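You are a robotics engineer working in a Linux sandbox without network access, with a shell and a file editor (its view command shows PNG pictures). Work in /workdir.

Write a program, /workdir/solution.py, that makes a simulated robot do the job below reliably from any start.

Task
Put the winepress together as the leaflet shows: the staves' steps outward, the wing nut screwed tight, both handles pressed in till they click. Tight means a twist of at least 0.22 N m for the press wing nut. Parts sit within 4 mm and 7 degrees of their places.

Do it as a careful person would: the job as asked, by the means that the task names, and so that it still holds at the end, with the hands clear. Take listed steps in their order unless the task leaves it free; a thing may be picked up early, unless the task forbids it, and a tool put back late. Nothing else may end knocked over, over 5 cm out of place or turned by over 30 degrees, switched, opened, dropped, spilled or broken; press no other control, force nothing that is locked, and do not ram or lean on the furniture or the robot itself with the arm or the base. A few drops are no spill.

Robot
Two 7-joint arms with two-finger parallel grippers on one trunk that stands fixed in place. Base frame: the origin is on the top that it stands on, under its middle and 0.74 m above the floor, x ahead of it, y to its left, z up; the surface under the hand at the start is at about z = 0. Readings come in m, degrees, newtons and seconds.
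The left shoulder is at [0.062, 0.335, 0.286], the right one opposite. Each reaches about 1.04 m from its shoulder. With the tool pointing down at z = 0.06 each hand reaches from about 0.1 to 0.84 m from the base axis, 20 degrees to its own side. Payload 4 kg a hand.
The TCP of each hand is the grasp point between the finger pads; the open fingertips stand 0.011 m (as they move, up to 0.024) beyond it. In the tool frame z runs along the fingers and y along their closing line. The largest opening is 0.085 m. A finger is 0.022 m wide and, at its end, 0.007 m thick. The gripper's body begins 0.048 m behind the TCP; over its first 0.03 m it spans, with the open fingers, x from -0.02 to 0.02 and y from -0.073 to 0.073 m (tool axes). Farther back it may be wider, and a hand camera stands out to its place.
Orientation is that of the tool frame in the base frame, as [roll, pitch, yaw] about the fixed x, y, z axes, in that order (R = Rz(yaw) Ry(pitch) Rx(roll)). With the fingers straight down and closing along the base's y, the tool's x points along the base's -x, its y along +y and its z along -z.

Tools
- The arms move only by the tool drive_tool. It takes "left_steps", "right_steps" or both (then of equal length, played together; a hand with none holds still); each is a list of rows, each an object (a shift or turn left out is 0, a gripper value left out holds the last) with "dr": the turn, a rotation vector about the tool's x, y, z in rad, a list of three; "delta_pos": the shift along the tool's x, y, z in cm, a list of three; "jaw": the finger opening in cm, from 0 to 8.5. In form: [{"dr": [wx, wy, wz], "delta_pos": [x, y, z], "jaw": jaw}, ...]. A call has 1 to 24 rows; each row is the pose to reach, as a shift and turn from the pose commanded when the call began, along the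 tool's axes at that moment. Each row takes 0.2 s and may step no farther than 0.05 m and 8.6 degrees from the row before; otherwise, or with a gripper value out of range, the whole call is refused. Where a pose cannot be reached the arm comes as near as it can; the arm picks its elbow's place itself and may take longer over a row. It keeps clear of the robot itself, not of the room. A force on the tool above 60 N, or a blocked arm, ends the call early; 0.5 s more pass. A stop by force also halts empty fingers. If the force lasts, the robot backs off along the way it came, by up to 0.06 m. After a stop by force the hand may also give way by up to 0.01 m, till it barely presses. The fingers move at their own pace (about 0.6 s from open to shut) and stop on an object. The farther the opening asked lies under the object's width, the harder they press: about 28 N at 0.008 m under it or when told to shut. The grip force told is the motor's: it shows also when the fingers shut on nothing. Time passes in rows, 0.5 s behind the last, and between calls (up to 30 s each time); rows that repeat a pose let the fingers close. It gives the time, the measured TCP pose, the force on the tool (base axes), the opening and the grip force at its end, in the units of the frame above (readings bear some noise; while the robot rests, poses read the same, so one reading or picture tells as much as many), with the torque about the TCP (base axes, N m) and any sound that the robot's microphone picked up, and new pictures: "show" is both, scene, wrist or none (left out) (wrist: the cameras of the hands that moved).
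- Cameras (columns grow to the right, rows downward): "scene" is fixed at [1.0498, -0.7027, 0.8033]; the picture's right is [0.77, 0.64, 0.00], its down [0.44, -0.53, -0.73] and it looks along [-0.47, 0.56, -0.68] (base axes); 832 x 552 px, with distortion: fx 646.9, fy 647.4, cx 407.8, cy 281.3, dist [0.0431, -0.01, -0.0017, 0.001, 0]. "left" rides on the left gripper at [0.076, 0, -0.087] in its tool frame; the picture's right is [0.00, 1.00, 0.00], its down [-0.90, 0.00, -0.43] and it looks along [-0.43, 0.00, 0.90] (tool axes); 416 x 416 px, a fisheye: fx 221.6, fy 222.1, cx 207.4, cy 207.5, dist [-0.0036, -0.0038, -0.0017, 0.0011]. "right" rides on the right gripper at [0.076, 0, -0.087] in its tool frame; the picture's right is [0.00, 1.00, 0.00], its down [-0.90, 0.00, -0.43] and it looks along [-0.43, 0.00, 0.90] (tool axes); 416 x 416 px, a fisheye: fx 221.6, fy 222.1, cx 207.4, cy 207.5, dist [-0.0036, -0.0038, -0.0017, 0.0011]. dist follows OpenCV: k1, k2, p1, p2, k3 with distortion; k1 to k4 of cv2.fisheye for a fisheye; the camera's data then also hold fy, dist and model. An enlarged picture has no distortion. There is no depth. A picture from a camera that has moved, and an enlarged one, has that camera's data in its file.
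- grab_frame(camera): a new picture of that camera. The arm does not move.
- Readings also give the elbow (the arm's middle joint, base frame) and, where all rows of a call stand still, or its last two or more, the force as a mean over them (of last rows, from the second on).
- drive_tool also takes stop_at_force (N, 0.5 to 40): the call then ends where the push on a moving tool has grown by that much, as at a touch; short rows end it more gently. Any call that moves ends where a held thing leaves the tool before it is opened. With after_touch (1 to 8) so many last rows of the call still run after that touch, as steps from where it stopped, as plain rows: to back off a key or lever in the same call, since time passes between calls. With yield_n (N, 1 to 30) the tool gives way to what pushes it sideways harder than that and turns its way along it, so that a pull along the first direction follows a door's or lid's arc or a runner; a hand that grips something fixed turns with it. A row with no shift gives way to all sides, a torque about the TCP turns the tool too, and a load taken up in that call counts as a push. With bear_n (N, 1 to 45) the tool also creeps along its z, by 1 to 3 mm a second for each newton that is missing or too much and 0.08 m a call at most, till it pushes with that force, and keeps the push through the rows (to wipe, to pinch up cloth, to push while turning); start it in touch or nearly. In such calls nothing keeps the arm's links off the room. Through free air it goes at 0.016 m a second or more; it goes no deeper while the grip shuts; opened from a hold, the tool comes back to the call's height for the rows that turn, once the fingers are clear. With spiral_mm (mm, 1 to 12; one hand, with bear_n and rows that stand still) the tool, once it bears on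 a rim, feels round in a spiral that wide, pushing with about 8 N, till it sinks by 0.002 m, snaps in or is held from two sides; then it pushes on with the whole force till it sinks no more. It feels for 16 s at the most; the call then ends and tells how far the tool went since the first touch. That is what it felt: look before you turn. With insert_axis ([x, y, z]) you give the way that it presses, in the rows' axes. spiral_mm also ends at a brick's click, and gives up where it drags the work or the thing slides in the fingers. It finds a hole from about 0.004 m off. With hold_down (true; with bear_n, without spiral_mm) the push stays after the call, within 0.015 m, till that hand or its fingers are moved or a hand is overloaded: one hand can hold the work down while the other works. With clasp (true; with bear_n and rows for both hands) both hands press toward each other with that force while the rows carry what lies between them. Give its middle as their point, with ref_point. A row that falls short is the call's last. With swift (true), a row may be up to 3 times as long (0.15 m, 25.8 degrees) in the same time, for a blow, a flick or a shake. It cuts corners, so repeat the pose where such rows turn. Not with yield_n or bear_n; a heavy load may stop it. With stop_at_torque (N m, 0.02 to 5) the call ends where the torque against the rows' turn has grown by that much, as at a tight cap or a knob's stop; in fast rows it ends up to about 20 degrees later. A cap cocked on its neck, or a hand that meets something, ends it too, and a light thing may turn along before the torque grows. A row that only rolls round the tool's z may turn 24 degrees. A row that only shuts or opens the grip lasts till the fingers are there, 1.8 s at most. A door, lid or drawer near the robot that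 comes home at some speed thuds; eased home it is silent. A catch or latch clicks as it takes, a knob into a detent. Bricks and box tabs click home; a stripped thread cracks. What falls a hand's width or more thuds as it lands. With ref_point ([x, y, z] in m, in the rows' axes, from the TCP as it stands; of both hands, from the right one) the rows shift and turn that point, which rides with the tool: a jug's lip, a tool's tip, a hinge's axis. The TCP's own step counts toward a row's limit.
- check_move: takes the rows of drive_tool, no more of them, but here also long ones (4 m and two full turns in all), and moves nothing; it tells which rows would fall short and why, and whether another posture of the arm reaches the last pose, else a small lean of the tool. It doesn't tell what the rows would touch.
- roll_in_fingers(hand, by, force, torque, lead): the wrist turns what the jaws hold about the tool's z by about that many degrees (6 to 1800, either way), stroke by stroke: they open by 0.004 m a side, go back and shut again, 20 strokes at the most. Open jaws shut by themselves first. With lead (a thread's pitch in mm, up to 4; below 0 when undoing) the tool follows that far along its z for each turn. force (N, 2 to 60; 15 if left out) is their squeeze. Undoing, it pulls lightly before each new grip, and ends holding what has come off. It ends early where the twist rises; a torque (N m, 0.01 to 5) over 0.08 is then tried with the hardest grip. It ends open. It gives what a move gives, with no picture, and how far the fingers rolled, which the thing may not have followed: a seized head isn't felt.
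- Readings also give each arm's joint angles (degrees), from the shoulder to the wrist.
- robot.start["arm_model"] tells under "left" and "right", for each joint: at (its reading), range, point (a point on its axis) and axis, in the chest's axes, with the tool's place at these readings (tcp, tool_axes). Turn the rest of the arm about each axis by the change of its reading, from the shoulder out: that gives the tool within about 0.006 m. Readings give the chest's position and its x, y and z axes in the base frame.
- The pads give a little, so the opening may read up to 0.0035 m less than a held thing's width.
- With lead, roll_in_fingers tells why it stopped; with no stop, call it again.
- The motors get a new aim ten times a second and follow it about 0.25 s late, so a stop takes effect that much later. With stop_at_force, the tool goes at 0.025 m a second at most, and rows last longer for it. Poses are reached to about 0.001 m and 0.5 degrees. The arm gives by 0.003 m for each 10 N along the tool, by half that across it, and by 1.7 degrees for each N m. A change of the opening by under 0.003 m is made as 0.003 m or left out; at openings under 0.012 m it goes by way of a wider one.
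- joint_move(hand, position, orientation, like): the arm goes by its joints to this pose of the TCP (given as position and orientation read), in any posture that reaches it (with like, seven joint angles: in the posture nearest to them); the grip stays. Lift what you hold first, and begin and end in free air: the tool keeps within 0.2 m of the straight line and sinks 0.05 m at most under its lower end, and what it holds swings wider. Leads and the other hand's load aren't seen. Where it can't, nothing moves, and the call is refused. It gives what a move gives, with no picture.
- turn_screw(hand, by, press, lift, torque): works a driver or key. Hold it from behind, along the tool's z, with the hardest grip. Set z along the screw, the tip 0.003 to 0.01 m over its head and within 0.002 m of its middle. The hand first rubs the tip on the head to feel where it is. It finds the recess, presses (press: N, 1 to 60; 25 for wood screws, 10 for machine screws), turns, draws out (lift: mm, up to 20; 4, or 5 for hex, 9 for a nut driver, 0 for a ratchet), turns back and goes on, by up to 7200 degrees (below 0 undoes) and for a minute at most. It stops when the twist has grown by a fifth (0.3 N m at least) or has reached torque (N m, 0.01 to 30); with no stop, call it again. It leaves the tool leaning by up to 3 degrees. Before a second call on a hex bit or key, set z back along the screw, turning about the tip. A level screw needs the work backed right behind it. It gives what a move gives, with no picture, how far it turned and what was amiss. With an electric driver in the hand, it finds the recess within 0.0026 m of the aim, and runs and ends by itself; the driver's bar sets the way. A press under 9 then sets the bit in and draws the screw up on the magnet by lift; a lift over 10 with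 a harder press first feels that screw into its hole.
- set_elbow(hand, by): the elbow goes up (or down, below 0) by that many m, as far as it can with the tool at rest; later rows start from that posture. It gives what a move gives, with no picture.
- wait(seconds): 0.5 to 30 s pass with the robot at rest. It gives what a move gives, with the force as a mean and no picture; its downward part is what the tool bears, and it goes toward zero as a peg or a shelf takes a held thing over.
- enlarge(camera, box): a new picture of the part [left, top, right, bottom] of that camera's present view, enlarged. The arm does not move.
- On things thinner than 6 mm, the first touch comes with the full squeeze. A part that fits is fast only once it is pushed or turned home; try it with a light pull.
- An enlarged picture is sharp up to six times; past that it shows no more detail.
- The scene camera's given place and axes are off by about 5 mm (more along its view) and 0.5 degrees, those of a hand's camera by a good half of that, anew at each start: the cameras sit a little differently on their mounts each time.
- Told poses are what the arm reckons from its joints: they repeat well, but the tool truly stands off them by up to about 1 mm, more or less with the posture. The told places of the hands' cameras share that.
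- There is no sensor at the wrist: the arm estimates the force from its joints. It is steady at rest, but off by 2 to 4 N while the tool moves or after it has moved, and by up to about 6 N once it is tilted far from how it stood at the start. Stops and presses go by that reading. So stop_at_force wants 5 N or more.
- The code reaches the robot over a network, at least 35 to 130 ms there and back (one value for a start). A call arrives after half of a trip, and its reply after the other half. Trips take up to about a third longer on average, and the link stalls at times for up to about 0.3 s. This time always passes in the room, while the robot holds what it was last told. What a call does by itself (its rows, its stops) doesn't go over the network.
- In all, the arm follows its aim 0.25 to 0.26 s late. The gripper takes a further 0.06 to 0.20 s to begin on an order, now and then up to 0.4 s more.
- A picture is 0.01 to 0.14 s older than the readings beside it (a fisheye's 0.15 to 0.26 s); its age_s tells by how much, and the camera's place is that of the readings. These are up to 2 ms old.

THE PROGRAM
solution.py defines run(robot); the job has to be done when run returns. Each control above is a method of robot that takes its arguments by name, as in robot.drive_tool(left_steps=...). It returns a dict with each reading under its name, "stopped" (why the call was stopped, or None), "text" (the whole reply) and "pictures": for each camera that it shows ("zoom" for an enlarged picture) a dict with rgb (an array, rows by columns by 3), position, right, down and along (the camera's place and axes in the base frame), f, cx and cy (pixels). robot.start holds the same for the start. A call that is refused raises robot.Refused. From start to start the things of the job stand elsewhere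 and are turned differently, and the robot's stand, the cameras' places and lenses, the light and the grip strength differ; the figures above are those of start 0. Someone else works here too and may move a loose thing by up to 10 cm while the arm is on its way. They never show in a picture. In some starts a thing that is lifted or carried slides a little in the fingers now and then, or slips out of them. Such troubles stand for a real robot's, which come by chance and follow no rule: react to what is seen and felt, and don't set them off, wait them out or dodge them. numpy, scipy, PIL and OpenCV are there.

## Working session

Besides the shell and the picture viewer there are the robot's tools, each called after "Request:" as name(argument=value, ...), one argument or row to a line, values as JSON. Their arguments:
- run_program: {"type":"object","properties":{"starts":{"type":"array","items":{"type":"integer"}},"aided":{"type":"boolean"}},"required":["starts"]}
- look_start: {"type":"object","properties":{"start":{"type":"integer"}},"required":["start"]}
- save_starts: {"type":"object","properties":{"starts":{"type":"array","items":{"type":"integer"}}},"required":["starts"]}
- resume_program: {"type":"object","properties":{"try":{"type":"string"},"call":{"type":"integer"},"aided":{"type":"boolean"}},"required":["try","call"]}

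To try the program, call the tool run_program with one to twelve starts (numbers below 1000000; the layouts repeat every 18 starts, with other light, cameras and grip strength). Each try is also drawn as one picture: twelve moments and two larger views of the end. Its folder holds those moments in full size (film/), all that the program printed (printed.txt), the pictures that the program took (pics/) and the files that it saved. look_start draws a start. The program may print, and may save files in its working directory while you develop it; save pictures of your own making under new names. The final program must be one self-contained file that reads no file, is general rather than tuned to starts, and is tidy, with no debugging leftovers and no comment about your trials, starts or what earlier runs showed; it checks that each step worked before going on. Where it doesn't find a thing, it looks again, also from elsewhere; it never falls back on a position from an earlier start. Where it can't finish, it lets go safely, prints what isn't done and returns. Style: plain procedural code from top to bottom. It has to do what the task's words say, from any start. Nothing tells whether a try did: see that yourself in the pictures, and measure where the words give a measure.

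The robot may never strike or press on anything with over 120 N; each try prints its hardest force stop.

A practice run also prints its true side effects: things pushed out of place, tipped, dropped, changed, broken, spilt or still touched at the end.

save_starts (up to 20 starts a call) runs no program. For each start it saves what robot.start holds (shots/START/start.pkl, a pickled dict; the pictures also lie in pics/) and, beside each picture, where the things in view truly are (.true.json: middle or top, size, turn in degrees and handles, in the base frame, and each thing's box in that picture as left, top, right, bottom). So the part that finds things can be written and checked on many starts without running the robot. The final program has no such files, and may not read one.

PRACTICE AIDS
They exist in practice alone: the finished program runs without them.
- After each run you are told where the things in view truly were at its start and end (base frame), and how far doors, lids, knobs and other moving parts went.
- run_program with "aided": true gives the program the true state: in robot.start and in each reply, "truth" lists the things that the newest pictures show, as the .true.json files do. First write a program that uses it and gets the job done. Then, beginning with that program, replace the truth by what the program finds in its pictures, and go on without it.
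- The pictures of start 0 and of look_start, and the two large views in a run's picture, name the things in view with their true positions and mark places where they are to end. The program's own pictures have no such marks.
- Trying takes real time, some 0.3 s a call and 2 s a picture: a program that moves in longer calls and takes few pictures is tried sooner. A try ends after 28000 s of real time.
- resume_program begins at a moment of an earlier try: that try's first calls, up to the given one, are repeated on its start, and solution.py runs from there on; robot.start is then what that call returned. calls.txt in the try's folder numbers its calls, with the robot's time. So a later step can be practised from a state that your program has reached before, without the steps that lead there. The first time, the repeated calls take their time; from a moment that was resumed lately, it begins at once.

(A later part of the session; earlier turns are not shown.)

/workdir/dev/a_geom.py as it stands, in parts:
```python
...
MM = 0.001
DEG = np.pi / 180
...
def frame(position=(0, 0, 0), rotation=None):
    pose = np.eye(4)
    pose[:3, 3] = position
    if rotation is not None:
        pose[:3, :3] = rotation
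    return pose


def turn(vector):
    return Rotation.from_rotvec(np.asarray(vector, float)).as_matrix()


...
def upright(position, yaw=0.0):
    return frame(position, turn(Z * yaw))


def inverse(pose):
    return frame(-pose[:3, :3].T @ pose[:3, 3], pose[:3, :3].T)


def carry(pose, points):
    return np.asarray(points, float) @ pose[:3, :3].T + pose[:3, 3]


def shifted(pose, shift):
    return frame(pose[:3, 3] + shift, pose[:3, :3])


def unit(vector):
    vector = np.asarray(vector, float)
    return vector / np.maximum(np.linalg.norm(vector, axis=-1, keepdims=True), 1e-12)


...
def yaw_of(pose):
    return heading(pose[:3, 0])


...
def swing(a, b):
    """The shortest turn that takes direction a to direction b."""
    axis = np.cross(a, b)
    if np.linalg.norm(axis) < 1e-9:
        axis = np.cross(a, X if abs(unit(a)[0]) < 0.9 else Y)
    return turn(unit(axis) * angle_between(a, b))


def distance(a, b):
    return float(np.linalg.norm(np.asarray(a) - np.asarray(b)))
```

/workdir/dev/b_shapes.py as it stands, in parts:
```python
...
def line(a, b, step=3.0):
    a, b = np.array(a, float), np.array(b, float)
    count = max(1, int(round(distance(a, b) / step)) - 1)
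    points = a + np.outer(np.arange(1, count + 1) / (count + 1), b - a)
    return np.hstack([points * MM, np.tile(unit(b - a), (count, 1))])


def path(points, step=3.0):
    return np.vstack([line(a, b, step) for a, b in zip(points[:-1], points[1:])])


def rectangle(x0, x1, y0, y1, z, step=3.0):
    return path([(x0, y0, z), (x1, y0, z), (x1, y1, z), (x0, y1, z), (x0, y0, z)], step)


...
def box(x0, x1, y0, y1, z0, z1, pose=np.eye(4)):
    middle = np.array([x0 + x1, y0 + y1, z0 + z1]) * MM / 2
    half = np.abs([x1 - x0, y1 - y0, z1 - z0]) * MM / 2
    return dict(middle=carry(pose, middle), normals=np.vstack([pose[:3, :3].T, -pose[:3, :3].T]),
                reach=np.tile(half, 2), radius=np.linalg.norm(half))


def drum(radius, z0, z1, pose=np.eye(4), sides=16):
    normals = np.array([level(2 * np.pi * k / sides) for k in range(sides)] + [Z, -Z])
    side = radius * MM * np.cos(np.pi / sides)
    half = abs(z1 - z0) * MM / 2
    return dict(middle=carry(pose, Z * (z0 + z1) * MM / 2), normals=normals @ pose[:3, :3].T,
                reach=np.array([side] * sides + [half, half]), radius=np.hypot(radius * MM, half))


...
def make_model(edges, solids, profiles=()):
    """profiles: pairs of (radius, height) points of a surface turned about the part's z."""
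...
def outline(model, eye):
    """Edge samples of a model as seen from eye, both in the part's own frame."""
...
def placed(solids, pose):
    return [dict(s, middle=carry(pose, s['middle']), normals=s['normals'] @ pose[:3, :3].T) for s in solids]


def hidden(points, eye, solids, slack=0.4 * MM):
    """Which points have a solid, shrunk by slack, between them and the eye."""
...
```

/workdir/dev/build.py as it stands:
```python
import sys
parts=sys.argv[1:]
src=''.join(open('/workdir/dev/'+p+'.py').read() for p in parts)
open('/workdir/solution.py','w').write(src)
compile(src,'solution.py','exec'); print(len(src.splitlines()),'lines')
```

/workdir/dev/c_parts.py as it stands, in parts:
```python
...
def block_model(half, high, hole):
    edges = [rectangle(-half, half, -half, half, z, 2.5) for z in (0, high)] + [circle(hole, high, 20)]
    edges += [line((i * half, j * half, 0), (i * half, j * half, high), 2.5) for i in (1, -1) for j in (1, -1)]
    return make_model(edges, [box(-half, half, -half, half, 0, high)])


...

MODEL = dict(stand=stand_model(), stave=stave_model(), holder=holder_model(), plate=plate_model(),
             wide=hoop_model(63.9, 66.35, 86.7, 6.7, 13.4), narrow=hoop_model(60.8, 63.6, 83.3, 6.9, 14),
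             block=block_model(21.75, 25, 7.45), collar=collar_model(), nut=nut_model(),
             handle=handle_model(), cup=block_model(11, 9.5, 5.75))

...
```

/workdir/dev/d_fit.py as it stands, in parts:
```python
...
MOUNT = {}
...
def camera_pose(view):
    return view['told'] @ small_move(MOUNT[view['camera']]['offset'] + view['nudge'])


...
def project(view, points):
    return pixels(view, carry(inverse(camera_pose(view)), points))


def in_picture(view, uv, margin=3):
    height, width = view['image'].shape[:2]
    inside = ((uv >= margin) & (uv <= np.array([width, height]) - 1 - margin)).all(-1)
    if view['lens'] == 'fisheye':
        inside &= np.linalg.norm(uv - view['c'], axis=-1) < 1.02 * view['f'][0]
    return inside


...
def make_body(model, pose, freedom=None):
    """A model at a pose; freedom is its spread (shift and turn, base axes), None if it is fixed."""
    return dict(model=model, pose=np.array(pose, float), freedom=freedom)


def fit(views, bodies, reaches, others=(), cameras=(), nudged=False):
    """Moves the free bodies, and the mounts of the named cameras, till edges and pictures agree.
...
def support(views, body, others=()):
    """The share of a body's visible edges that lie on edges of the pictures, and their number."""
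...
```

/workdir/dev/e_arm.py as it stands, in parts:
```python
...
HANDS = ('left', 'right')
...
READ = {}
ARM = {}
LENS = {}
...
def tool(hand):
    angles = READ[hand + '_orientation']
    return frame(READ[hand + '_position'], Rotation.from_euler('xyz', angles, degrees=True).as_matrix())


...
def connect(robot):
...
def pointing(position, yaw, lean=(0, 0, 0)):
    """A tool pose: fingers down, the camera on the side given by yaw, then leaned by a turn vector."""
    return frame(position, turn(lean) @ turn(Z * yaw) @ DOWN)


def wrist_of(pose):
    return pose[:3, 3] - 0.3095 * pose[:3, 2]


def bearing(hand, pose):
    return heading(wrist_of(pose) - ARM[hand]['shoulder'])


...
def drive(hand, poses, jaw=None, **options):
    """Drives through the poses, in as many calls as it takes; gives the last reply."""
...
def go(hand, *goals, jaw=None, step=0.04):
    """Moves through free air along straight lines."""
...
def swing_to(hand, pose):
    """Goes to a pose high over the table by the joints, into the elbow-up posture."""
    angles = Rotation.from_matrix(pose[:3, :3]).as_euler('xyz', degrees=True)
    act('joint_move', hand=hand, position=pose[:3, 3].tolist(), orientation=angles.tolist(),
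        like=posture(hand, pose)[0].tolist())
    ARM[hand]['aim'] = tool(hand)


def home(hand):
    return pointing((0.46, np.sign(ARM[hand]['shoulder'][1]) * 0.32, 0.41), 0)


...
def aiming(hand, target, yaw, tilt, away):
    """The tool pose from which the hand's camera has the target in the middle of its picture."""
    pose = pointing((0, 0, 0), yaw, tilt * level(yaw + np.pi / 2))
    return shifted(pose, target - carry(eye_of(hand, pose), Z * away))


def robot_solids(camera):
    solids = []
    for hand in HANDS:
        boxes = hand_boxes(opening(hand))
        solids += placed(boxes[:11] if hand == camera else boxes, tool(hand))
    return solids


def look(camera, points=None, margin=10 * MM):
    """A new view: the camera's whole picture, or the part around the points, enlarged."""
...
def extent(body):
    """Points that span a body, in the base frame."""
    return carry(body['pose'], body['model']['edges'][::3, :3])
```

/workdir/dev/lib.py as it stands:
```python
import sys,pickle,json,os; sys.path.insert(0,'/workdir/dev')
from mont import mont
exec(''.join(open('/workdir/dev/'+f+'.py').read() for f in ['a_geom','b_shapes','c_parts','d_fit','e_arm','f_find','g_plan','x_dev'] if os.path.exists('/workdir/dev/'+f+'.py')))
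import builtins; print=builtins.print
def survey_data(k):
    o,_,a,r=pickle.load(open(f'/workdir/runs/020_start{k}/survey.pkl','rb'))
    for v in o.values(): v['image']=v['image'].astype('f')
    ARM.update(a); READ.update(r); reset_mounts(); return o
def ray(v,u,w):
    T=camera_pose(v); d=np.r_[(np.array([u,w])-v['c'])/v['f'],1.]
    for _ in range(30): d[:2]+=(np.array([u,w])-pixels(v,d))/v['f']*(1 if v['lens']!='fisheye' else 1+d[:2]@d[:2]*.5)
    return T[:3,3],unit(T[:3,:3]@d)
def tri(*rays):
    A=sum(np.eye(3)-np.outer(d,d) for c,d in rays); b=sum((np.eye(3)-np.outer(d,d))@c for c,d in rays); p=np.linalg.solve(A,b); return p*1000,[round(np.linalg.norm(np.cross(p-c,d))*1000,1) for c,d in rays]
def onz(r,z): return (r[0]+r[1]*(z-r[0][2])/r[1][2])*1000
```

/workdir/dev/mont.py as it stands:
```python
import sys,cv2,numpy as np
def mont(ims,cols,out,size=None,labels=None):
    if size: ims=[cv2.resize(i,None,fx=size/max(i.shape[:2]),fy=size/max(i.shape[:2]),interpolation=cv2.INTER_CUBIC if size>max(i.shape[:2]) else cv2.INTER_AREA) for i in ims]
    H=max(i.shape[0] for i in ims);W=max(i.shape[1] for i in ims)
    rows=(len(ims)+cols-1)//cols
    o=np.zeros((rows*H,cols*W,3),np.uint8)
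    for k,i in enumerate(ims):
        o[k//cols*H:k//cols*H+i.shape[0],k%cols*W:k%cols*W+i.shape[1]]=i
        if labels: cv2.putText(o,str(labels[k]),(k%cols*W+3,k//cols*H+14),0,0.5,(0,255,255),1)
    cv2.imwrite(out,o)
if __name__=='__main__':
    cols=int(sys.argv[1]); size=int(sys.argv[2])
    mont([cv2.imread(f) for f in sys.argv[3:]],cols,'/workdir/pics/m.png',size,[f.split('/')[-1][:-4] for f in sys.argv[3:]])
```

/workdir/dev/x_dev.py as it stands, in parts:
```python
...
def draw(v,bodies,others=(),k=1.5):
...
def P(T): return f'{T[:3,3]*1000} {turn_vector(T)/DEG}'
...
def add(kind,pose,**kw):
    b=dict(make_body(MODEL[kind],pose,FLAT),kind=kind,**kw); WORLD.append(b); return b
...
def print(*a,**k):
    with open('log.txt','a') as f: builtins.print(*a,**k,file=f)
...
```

View /workdir/pics/m.png

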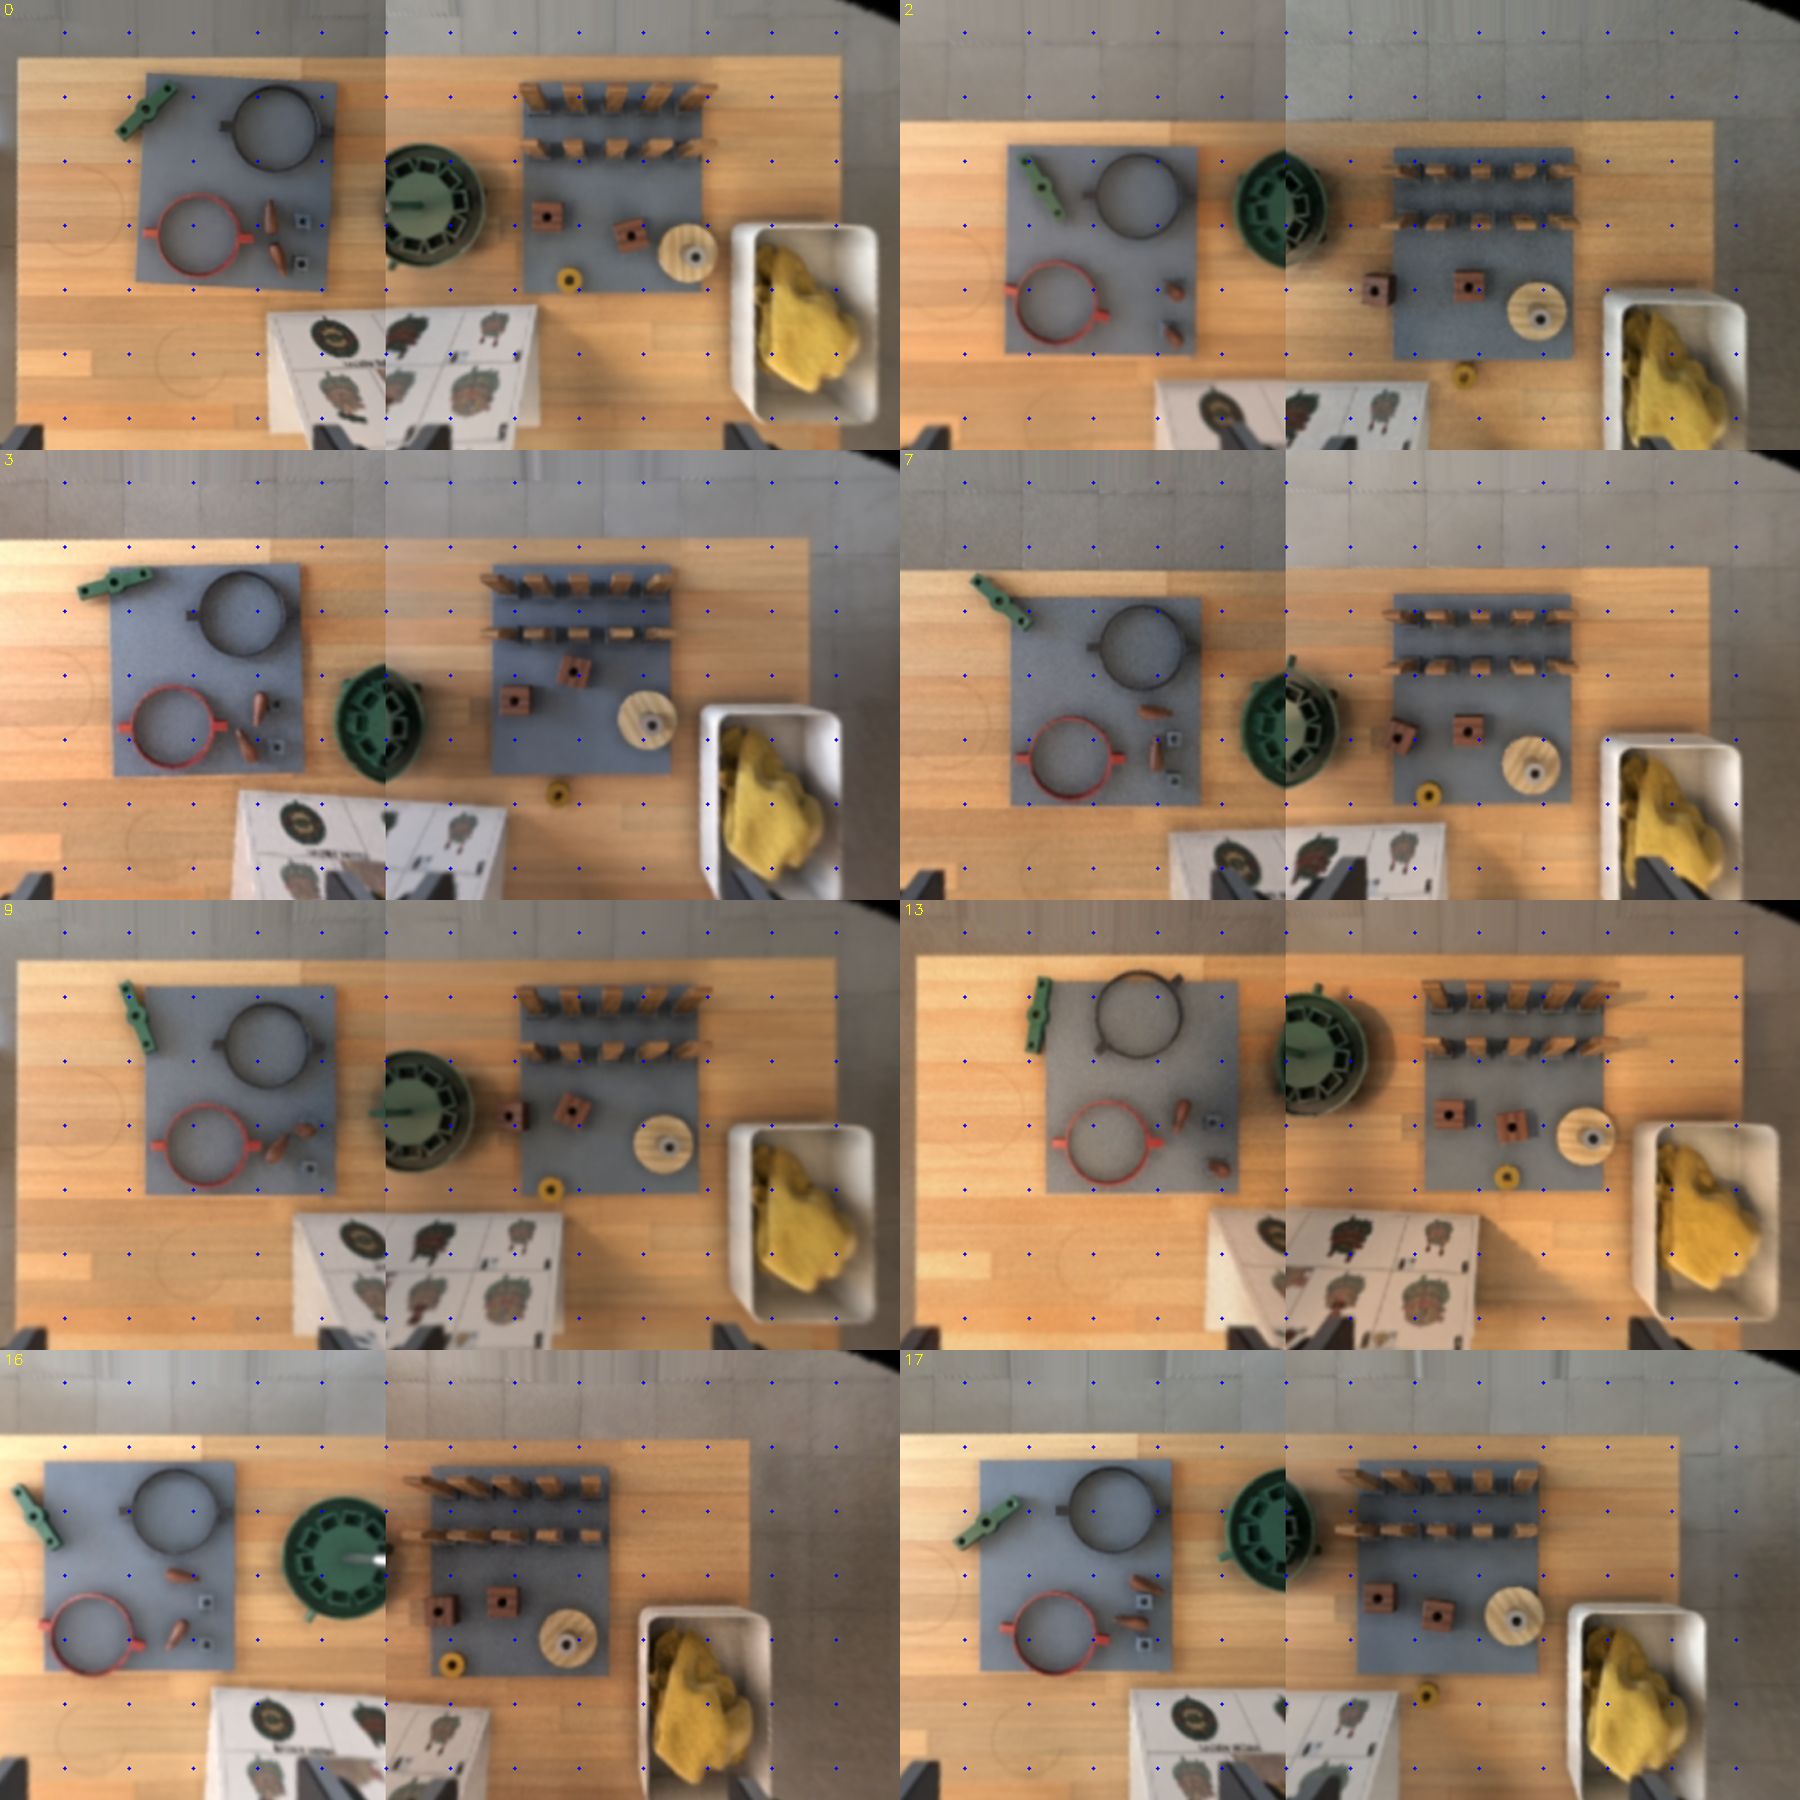

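```bash
cd /workdir
python3 - <<'E'
import re
s=open('/workdir/dev/c_parts.py').read()
s=s.replace('''MODEL = dict(stand=''','''def mat_model(long, wide):
    return make_model([rectangle(-long, long, -wide, wide, 8, 10)], [box(-long, long, -wide, wide, -20, 8)])


def leaflet_model():
    sheet = path([(0, -208, 10), (0, 208, 10), (-152, 208, 261), (-152, -208, 261), (0, -208, 10)], 10)
    foot = [line((-15, y, 3), (-185, y, 3), 10) for y in (-208, 208)]
    slope = frame((0, 0, 10 * MM), turn(Y * -np.arctan2(152, 251)))
    return make_model([sheet] + foot, [box(-8, 0, -208, 208, 0, 294, slope), box(-190, 0, -208, 208, -20, 3)])


def tub_model():
    edges = [line((-x, s * y, 70), (x, s * y, 70), 8) for x, y in ((115, 95),) for s in (1, -1)]
    edges += [line((s * x, -y, 70), (s * x, y, 70), 8) for x, y in ((135, 75),) for s in (1, -1)]
    return make_model(edges, [box(-135, 135, -95, 95, 0, 70), box(-110, 110, -70, 70, 0, 105)])


MODEL = dict(stand=''')
s=s.replace('''cup=block_model(11, 9.5, 5.75))''','''cup=block_model(11, 9.5, 5.75), leaflet=leaflet_model(), tub=tub_model(),
             mat=mat_model(163, 139), pad=mat_model(163, 148.5))''')
open('/workdir/dev/c_parts.py','w').write(s)
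E
cat > dev/f_find.py <<'E'


# ---------------------------------------------------------------- searching the table

WAYS = 8
TILE = 0.2
LAYER = 16 * MM


def edge_maps(view, scale):
    """For each of a few directions, how much more edge a pixel has than its surroundings."""
    image = cv2.GaussianBlur(view['image'], (0, 0), max(0.4, 0.5 * MM * scale))
    light = image.mean(-1, keepdims=True) + 40
    gx, gy = (cv2.Sobel(image, cv2.CV_32F, k, 1 - k) / 8 / light for k in (1, 0))
    xx, yy, xy = (gx * gx).sum(-1), (gy * gy).sum(-1), (gx * gy).sum(-1)
    strength = np.sqrt(np.hypot(xx - yy, 2 * xy))
    strength = strength ** 2 / (strength ** 2 + 0.025 ** 2)
    way = 0.5 * np.arctan2(2 * xy, xx - yy) + np.pi / 2
    maps = []
    for k in range(WAYS):
        response = strength * np.cos(way - k * np.pi / WAYS) ** 8
        maps.append(cv2.GaussianBlur(response, (0, 0), max(0.6, 1.0 * MM * scale))
                    - cv2.GaussianBlur(response, (0, 0), max(3, 7 * MM * scale)))
    return np.array(maps, np.float32)


def lay_out(view, middle, grid, margin):
    """Prepares a view for matching round middle: its edge maps, to be laid on level planes."""
    scale = view['f'][0] / distance(camera_pose(view)[:3, 3], middle)
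    pad = int(margin / grid)
    count = int(TILE / grid) + 1
    steps = (np.arange(count + 2 * pad) - pad - (count - 1) / 2) * grid
    plane = middle + np.stack(np.broadcast_arrays(steps[:, None], steps[None], 0.0), -1)
    return dict(view=view, maps=edge_maps(view, scale), plane=plane, pad=pad, count=count, grid=grid,
                middle=middle, layers={})


def layer(sheet, height):
    key = round(height / MM)
    if key not in sheet['layers']:
        view = sheet['view']
        uv = project(view, sheet['plane'] + Z * height)
        inside = in_picture(view, uv)
        u, v = np.moveaxis(np.round(uv).astype(int) * inside[..., None], -1, 0)
        sheet['layers'][key] = sheet['maps'][:, v, u] * inside
    return sheet['layers'][key]


def match_over_tile(sheet, model, pose, floors):
    """How well a model, turned and raised as pose says, matches at each place of the tile."""
    view, count = sheet['view'], sheet['count']
    pose, eye = shifted(pose, sheet['middle']), camera_pose(view)[:3, 3]
    own_eye = carry(inverse(pose), eye)
    edges = outline(model, own_eye)
    edges = edges[np.random.RandomState(0).permutation(len(edges))[:220]]
    edges = edges[~hidden(edges[:, :3], own_eye, model['solids'])][:110]
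    points, tangents = carry(pose, edges[:, :3]), edges[:, 3:] @ pose[:3, :3].T
    along = project(view, points + MM * tangents) - project(view, points)
    ways = np.round(np.arctan2(along[:, 1], along[:, 0]) * WAYS / np.pi).astype(int) % WAYS
    weights = np.linalg.norm(np.cross(unit(points - eye), tangents), axis=1).astype(np.float32)
    heights = np.round(points[:, 2] / LAYER) * LAYER
    points = eye + (points - eye) * ((heights - eye[2]) / (points[:, 2] - eye[2]))[:, None]
    cells = np.round((points - sheet['middle'])[:, :2] / sheet['grid']).astype(int) + sheet['pad']
    total = np.zeros((len(floors), count, count), np.float32)
    for (i, j), height, way, weight in zip(cells, heights, ways, weights):
        if weight > 0.4 and 0 <= min(i, j) and max(i, j) <= 2 * sheet['pad']:
            for score, floor in zip(total, floors):
                score += layer(sheet, height + floor)[way, i:i + count, j:j + count]
    return total / max(np.sum(weights > 0.4), 12)


def guesses(sheets, kind, poses, floors, most):
    """The best few places of a kind of thing in a tile, as pairs of score and pose."""
    scores = np.array([np.mean([match_over_tile(s, MODEL[kind], pose, floors) for s in sheets], 0) for pose in poses])
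    scores = scores.reshape(-1, *scores.shape[2:])
    best, sheet = scores.max(0), sheets[0]
    peaks = np.argwhere(best >= cv2.dilate(best, np.ones((9, 9))))
    found = []
    for i, j in sorted(peaks, key=lambda p: -best[p[0], p[1]])[:most]:
        which, floor = divmod(scores[:, i, j].argmax(), len(floors))
        found.append((best[i, j], shifted(poses[which], sheet['plane'][i + sheet['pad'], j + sheet['pad']] + Z * floors[floor])))
    return found
E
cat > /tmp/t3.py <<'E'
exec(open('/workdir/dev/lib.py').read())
def yaws(lo,hi,step): return [upright((0,0,0),a*DEG) for a in np.arange(lo,hi,step)]
ims=[]
for k in (0,2,3,7,9,13,16,17):
    o=survey_data(k); views=[o[n] for n in ('leftall','rightall','scene')]
    t0=time.time(); C={}
    for x in (.3,.5,.7):
        for y in np.arange(-.7,.51,.2):
            sheets=[lay_out(v,np.array([x,y,0]),4*MM,.36) for v in (o['leftall' if y>0 else 'rightall'],o['scene'])]
            for kind,poses in (('stand',yaws(0,36,12)),('mat',yaws(-8,9,2)),('pad',yaws(-8,9,2)),('leaflet',yaws(-8,9,2)),('tub',yaws(-8,9,4))):
                C.setdefault(kind,[]).extend(guesses(sheets,kind,poses,[0],2))
    print(k,time.time()-t0); B=[]
    for kind,c in C.items():
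        c.sort(key=lambda g:-g[0]); b=make_body(MODEL[kind],c[0][1],np.array([10*MM,10*MM,1e-5,1e-4,1e-4,.1])); fit(views,[b],[10*MM,6*MM,4*MM,3*MM]); B.append(b)
        print('  ',kind,[(round(float(s),2),np.round(p[:2,3]*1000).tolist()) for s,p in c[:4]],P(b['pose']),round(b['support'],2))
    if k in (0,13,16): ims+=[draw(v,B) for v in views]
mont(ims,3,'/workdir/pics/m.png',660)
E
python3 /tmp/t3.py
```

```text
0 15.200536727905273
   stand [(0.23, [532.0, -72.0]), (0.06, [220.0, -4.0]), (0.06, [664.0, -328.0]), (0.05, [236.0, -40.0])] [531.64 -75.33   0.  ] [-0.  -0.  24.3] 0.6
   mat [(0.21, [560.0, -348.0]), (0.15, [348.0, 436.0]), (0.15, [568.0, 224.0]), (0.15, [572.0, 244.0])] [ 560.64 -350.09    0.  ] [-0.   -0.    0.18] 0.65
   pad [(0.21, [572.0, 236.0]), (0.17, [560.0, -360.0]), (0.15, [348.0, 424.0]), (0.15, [560.0, -340.0])] [568.37 234.07   0.  ] [-0.    0.   -2.99] 0.78
   leaflet [(0.19, [372.0, -20.0]), (0.13, [400.0, -444.0]), (0.11, [400.0, -444.0]), (0.11, [400.0, -344.0])] [371.8  -21.92   0.  ] [-0.    0.    1.37] 0.68
   tub [(0.14, [504.0, 444.0]), (0.14, [236.0, 564.0]), (0.13, [664.0, 396.0]), (0.13, [468.0, 564.0])] [505.48 447.39   0.  ] [-0.   -0.   -0.18] 0.5
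2 10.531500101089478
   stand [(0.18, [532.0, 4.0]), (0.11, [528.0, 0.0]), (0.07, [532.0, -220.0]), (0.05, [528.0, -352.0])] [526.74   6.53  -0.  ] [-0.   -0.   23.98] 0.55
   mat [(0.18, [456.0, -312.0]), (0.16, [464.0, 296.0]), (0.15, [504.0, 484.0]), (0.15, [464.0, 272.0])] [ 457.86 -308.18    0.  ] [0.   0.   0.19] 0.47
   pad [(0.24, [464.0, 288.0]), (0.16, [504.0, 288.0]), (0.15, [456.0, -300.0]), (0.14, [504.0, 472.0])] [461.8  286.34  -0.  ] [ 0.    0.   -0.66] 0.8
   leaflet [(0.16, [256.0, -12.0]), (0.1, [572.0, -248.0]), (0.1, [256.0, 0.0]), (0.1, [288.0, -236.0])] [260.41 -12.9   -0.  ] [ 0.    0.   -0.36] 0.81
   tub [(0.13, [264.0, -568.0]), (0.12, [512.0, -524.0]), (0.12, [456.0, -336.0]), (0.12, [540.0, 460.0])] [ 262.15 -566.54   -0.  ] [-0.    0.    0.35] 0.61
3 11.68578052520752
   stand [(0.13, [432.0, 12.0]), (0.05, [432.0, 0.0]), (0.05, [244.0, -520.0]), (0.05, [584.0, -240.0])] [432.84   9.33   0.  ] [ 0.   -0.   15.49] 0.53
   mat [(0.15, [508.0, -300.0]), (0.14, [508.0, 268.0]), (0.14, [552.0, -520.0]), (0.12, [512.0, 296.0])] [ 509.73 -302.96   -0.  ] [-0.    0.    0.01] 0.67
   pad [(0.17, [508.0, 280.0]), (0.13, [552.0, -508.0]), (0.13, [468.0, -12.0]), (0.12, [508.0, -312.0])] [508.74 279.09   0.  ] [0.   0.   1.21] 0.78
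   leaflet [(0.1, [308.0, 32.0]), (0.09, [344.0, 344.0]), (0.09, [344.0, 372.0]), (0.09, [340.0, 56.0])] [309.79  31.15   0.  ] [ 0.   -0.   -4.03] 0.55
   tub [(0.14, [316.0, -752.0]), (0.13, [240.0, -292.0]), (0.13, [560.0, 64.0]), (0.13, [364.0, 536.0])] [ 312.76 -748.44   -0.  ] [-0.    0.   -1.18] 0.44
7 15.174602270126343
   stand [(0.15, [428.0, 4.0]), (0.1, [428.0, -8.0]), (0.06, [400.0, -40.0]), (0.05, [208.0, 80.0])] [424.94  -0.33  -0.  ] [ 0.   -0.    9.86] 0.47
   mat [(0.16, [464.0, -304.0]), (0.14, [464.0, -284.0]), (0.13, [464.0, 268.0]), (0.12, [464.0, 300.0])] [ 464.65 -304.85   -0.  ] [-0.    0.    0.08] 0.58
   pad [(0.18, [464.0, 284.0]), (0.14, [464.0, -292.0]), (0.11, [464.0, -316.0]), (0.11, [500.0, 284.0])] [460.98 280.49  -0.  ] [ 0.   -0.    0.17] 0.56
   leaflet [(0.12, [268.0, -40.0]), (0.11, [272.0, -16.0]), (0.1, [672.0, -400.0]), (0.1, [672.0, -436.0])] [265.91 -39.78  -0.  ] [0.   0.   1.78] 0.59
   tub [(0.28, [276.0, -564.0]), (0.22, [308.0, -564.0]), (0.17, [520.0, -712.0]), (0.16, [576.0, -712.0])] [ 276.52 -563.02    0.  ] [ 0.   -0.    0.13] 0.82
9 15.220683097839355
   stand [(0.19, [524.0, -56.0]), (0.06, [656.0, -368.0]), (0.05, [488.0, -188.0]), (0.05, [208.0, 76.0])] [522.97 -58.39   0.  ] [-0.   -0.    1.91] 0.6
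   mat [(0.19, [556.0, -348.0]), (0.17, [600.0, 436.0]), (0.15, [556.0, 216.0]), (0.15, [336.0, 440.0])] [ 556.45 -348.28   -0.  ] [0.   0.   0.36] 0.66
   pad [(0.17, [552.0, 224.0]), (0.17, [600.0, 428.0]), (0.14, [336.0, 432.0]), (0.13, [552.0, 428.0])] [553.51 227.73   0.  ] [-0.    0.    0.31] 0.8
   leaflet [(0.21, [364.0, -68.0]), (0.09, [416.0, -108.0]), (0.09, [364.0, -112.0]), (0.09, [388.0, 324.0])] [364.16 -67.78   0.  ] [-0.    0.    0.02] 0.77
   tub [(0.16, [360.0, 564.0]), (0.15, [296.0, -440.0]), (0.13, [364.0, -632.0]), (0.13, [292.0, 76.0])] [361.44 564.72  -0.  ] [ 0.   -0.    0.84] 0.45
13 15.152521133422852
   stand [(0.17, [604.0, -52.0]), (0.07, [600.0, -56.0]), (0.06, [576.0, -80.0]), (0.05, [664.0, -180.0])] [603.41 -53.28  -0.  ] [ 0.   -0.    9.77] 0.52
   mat [(0.24, [568.0, -356.0]), (0.17, [356.0, 436.0]), (0.16, [568.0, 436.0]), (0.15, [568.0, 212.0])] [ 561.98 -353.85   -0.  ] [-0.   -0.    0.09] 0.5
   pad [(0.23, [568.0, 224.0]), (0.17, [600.0, 224.0]), (0.17, [536.0, 224.0]), (0.17, [568.0, -364.0])] [566.75 223.42   0.  ] [-0.    0.   -0.62] 0.62
   leaflet [(0.17, [368.0, -92.0]), (0.09, [616.0, 376.0]), (0.09, [368.0, -60.0]), (0.09, [360.0, -204.0])] [365.87 -91.3   -0.  ] [ 0.    0.   -2.44] 0.79
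   tub [(0.23, [380.0, -640.0]), (0.14, [364.0, 52.0]), (0.14, [356.0, -640.0]), (0.14, [596.0, 468.0])] [ 377.57 -639.16    0.  ] [ 0.    0.   -0.07] 0.71
16 14.397488594055176
   stand [(0.1, [520.0, 72.0]), (0.05, [260.0, 124.0]), (0.05, [480.0, -312.0]), (0.05, [576.0, -100.0])] [519.78  73.58   0.  ] [-0.    0.   26.23] 0.54
   mat [(0.23, [504.0, -204.0]), (0.18, [552.0, -204.0]), (0.15, [504.0, -200.0]), (0.13, [380.0, -204.0])] [ 506.18 -204.56    0.  ] [ 0.   -0.    0.24] 0.56
   pad [(0.14, [504.0, -200.0]), (0.14, [504.0, -200.0]), (0.12, [552.0, -200.0]), (0.12, [508.0, -240.0])] [ 506.13 -195.04   -0.  ] [-0.   -0.    0.21] 0.55
   leaflet [(0.13, [712.0, -140.0]), (0.11, [712.0, -48.0]), (0.1, [716.0, 480.0]), (0.1, [712.0, -248.0])] [ 714.16 -135.36   -0.  ] [ 0.   -0.   -0.77] 0.35
   tub [(0.15, [272.0, 68.0]), (0.15, [484.0, -8.0]), (0.15, [556.0, -8.0]), (0.14, [308.0, 584.0])] [272.81  66.11  -0.  ] [-0.   -0.    0.22] 0.4
17 14.635857105255127
   stand [(0.22, [572.0, 24.0]), (0.06, [572.0, 0.0]), (0.06, [660.0, 0.0]), (0.05, [620.0, -368.0])] [567.44  22.31   0.  ] [-0.   -0.   23.04] 0.6
   mat [(0.2, [520.0, 344.0]), (0.19, [520.0, -248.0]), (0.17, [520.0, 316.0]), (0.16, [520.0, 536.0])] [517.53 340.48   0.  ] [0.   0.   0.85] 0.46
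   pad [(0.25, [520.0, 328.0]), (0.16, [520.0, 528.0]), (0.14, [428.0, 328.0]), (0.13, [520.0, -256.0])] [517.47 328.61   0.  ] [-0.    0.    0.68] 0.63
   leaflet [(0.2, [328.0, 32.0]), (0.09, [320.0, 144.0]), (0.09, [352.0, -392.0]), (0.08, [320.0, -68.0])] [325.01  34.51  -0.  ] [ 0.   -0.    0.16] 0.63
   tub [(0.15, [280.0, -344.0]), (0.14, [284.0, 160.0]), (0.14, [272.0, -16.0]), (0.13, [216.0, 160.0])] [ 280.29 -344.78    0.  ] [-0.   -0.    1.21] 0.37
```

View /workdir/pics/m.png

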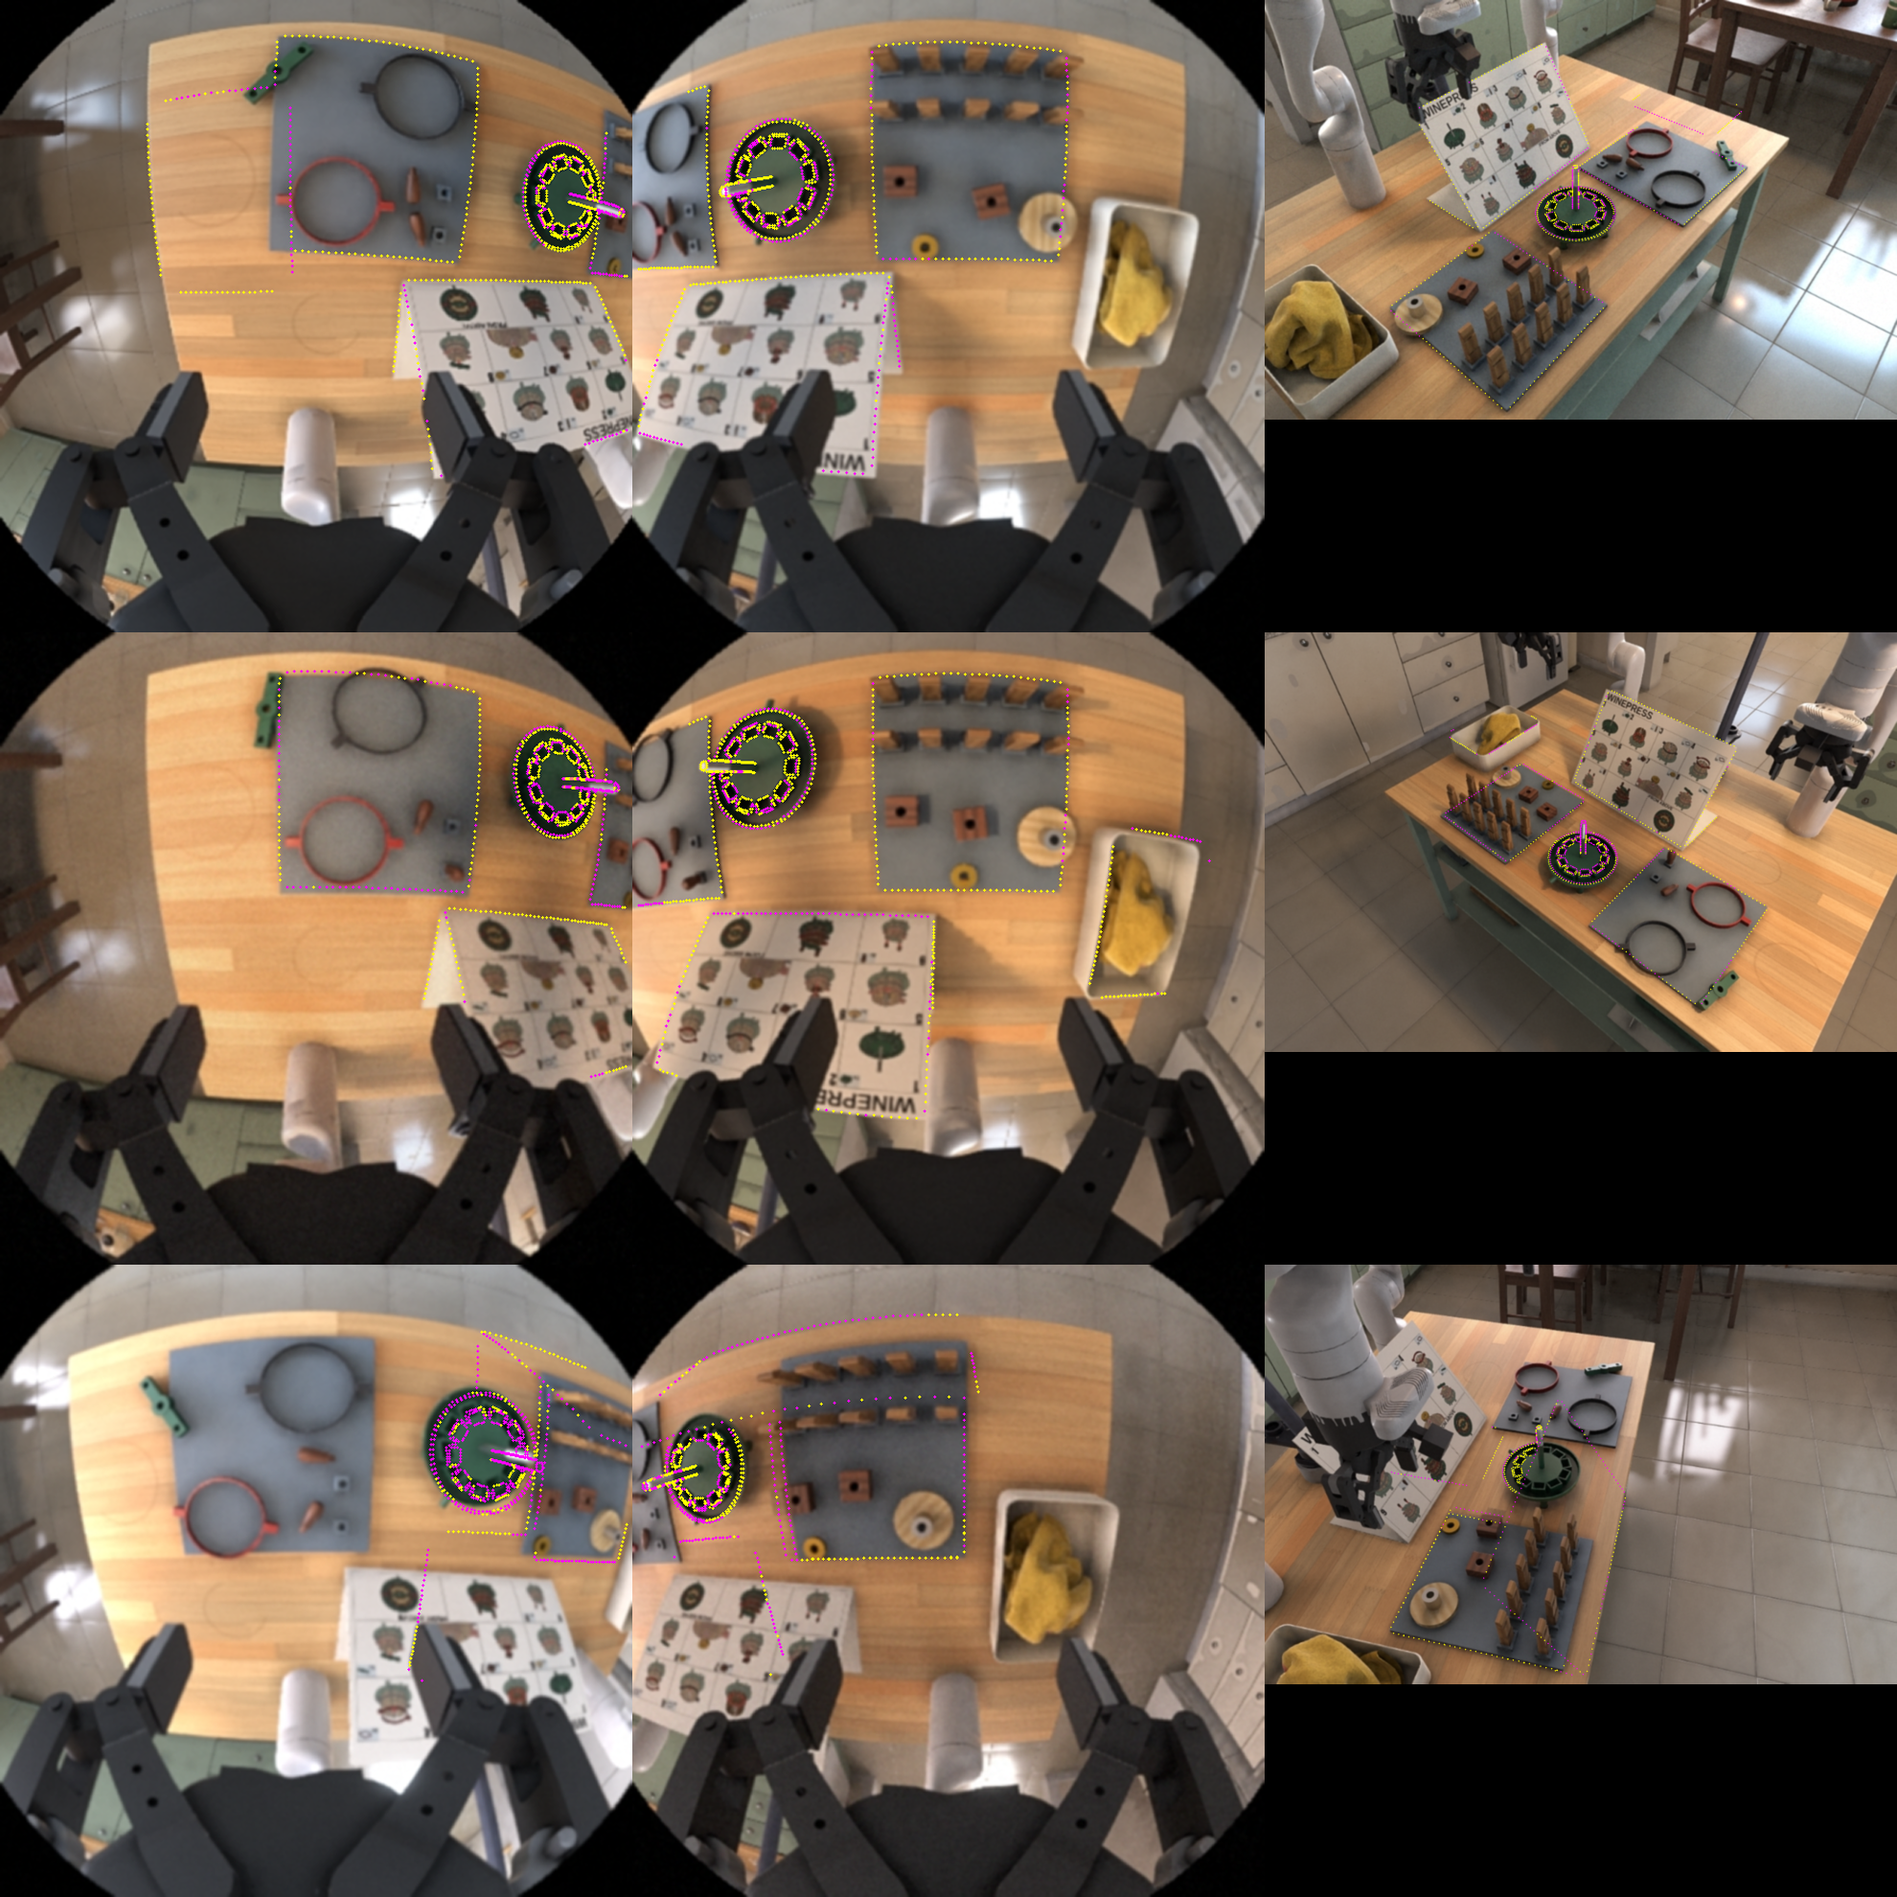

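```bash
cd /workdir; python3 - <<'E'
s=open('/workdir/dev/e_arm.py').read()
s=s.replace('''        solids += placed(boxes[:11] if hand == camera else boxes, tool(hand))
''','''        solids += placed(boxes[:11] if hand == camera else boxes, tool(hand))
        joints = [ARM[hand]['shoulder'], np.array(READ[hand + '_elbow']), wrist_of(tool(hand))]
        for a, b in zip(joints[:-1], joints[1:]):
            solids.append(drum(50, -40, distance(a, b) / MM + 40, frame(a, swing(Z, b - a)), 8))
''')
open('/workdir/dev/e_arm.py','w').write(s)
E
cat > dev/x12.py <<'E'

def yaws(lo,hi,step): return [upright((0,0,0),a*DEG) for a in np.arange(lo,hi,step)]
def run(robot):
    connect(robot); t0=time.time()
    for h in HANDS:
        p=tool(h); drive(h,[shifted(p,Z*k/3*(.42-p[2,3])) for k in (1,2,3)])
    for h in HANDS: swing_to(h,home(h))
    whole={c:look(c) for c in ('left','right','scene')}; C=[]
    for x in (.3,.5,.7):
        for y in (-.2,0,.2):
            C+=guesses([lay_out(v,np.array([x,y,0]),4*MM,.2) for v in whole.values()],'stand',yaws(0,36,12),[0],1)
    st=add('stand',max(C,key=lambda g:g[0])[1]); views=[look(c,extent(st),.02) for c in ('left','right','scene')]
    for v in views:
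        best=None
        for a in (0,12,24):
            b=make_body(MODEL['stand'],st['pose']@upright((0,0,0),a*DEG),np.array([10*MM,10*MM,3*MM,1e-4,1e-4,.2])); fit([v],[b],[10*MM,6*MM,3*MM,2*MM,1.2*MM])
            if best is None or b['support']>best['support']: best=b
        print(v['camera'],P(best['pose']),best['support']); v['best']=best['pose']
    st['pose']=upright((*np.mean([v['best'][:2,3] for v in views[:2]],0),0),yaw_of(views[1]['best']))
    mid=st['pose'][:3,3]+Z*.07
    for h in ('left','right'):
        for yaw,tilt in ((-80,0),(0,-15),(0,15),(80,0)):
            p=aiming(h,mid,bearing(h,pointing(mid,0))+yaw*DEG,tilt*DEG,0.3)
            go(h,p); views.append(look(h,extent(st)))
        go(h,home(h))
    fit(views,[st],[10*MM,7*MM,5*MM,3*MM,2*MM,1.2*MM,1.2*MM],cameras=('left','right','scene'),nudged=True)
    print(P(st['pose']),st['support'],[round(support([v],st)[0],2) for v in views]); print([(h,MOUNT[h]['offset'][:3]*1000,MOUNT[h]['offset'][3:]/DEG) for h in MOUNT])
    whole={c:look(c) for c in ('left','right','scene')}; tiles={}
    for x in (.3,.5,.7):
        for y in (-.5,-.3,-.1,.1,.3,.5):
            pts=[(x+i*.14,y+j*.14,0) for i in (1,-1) for j in (1,-1)]+[(x+i*.1,y+j*.1,.11) for i in (1,-1) for j in (1,-1)]
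            tiles[x,y]=[look(c,pts,0) for c in ('left' if y>0 else 'right','scene')]
    for v in views+list(whole.values())+sum(tiles.values(),[]): v['image']=np.round(v['image']).astype('u1')
    pickle.dump((views,whole,tiles,MOUNT,st['pose'],ARM,LENS,{k:v for k,v in READ.items() if k!='pictures'}),open('survey.pkl','wb')); print('real',time.time()-t0,READ['clock'])
E
python3 dev/build.py a_geom b_shapes c_parts d_fit e_arm f_find x_dev x12
```

```text
912 lines
```

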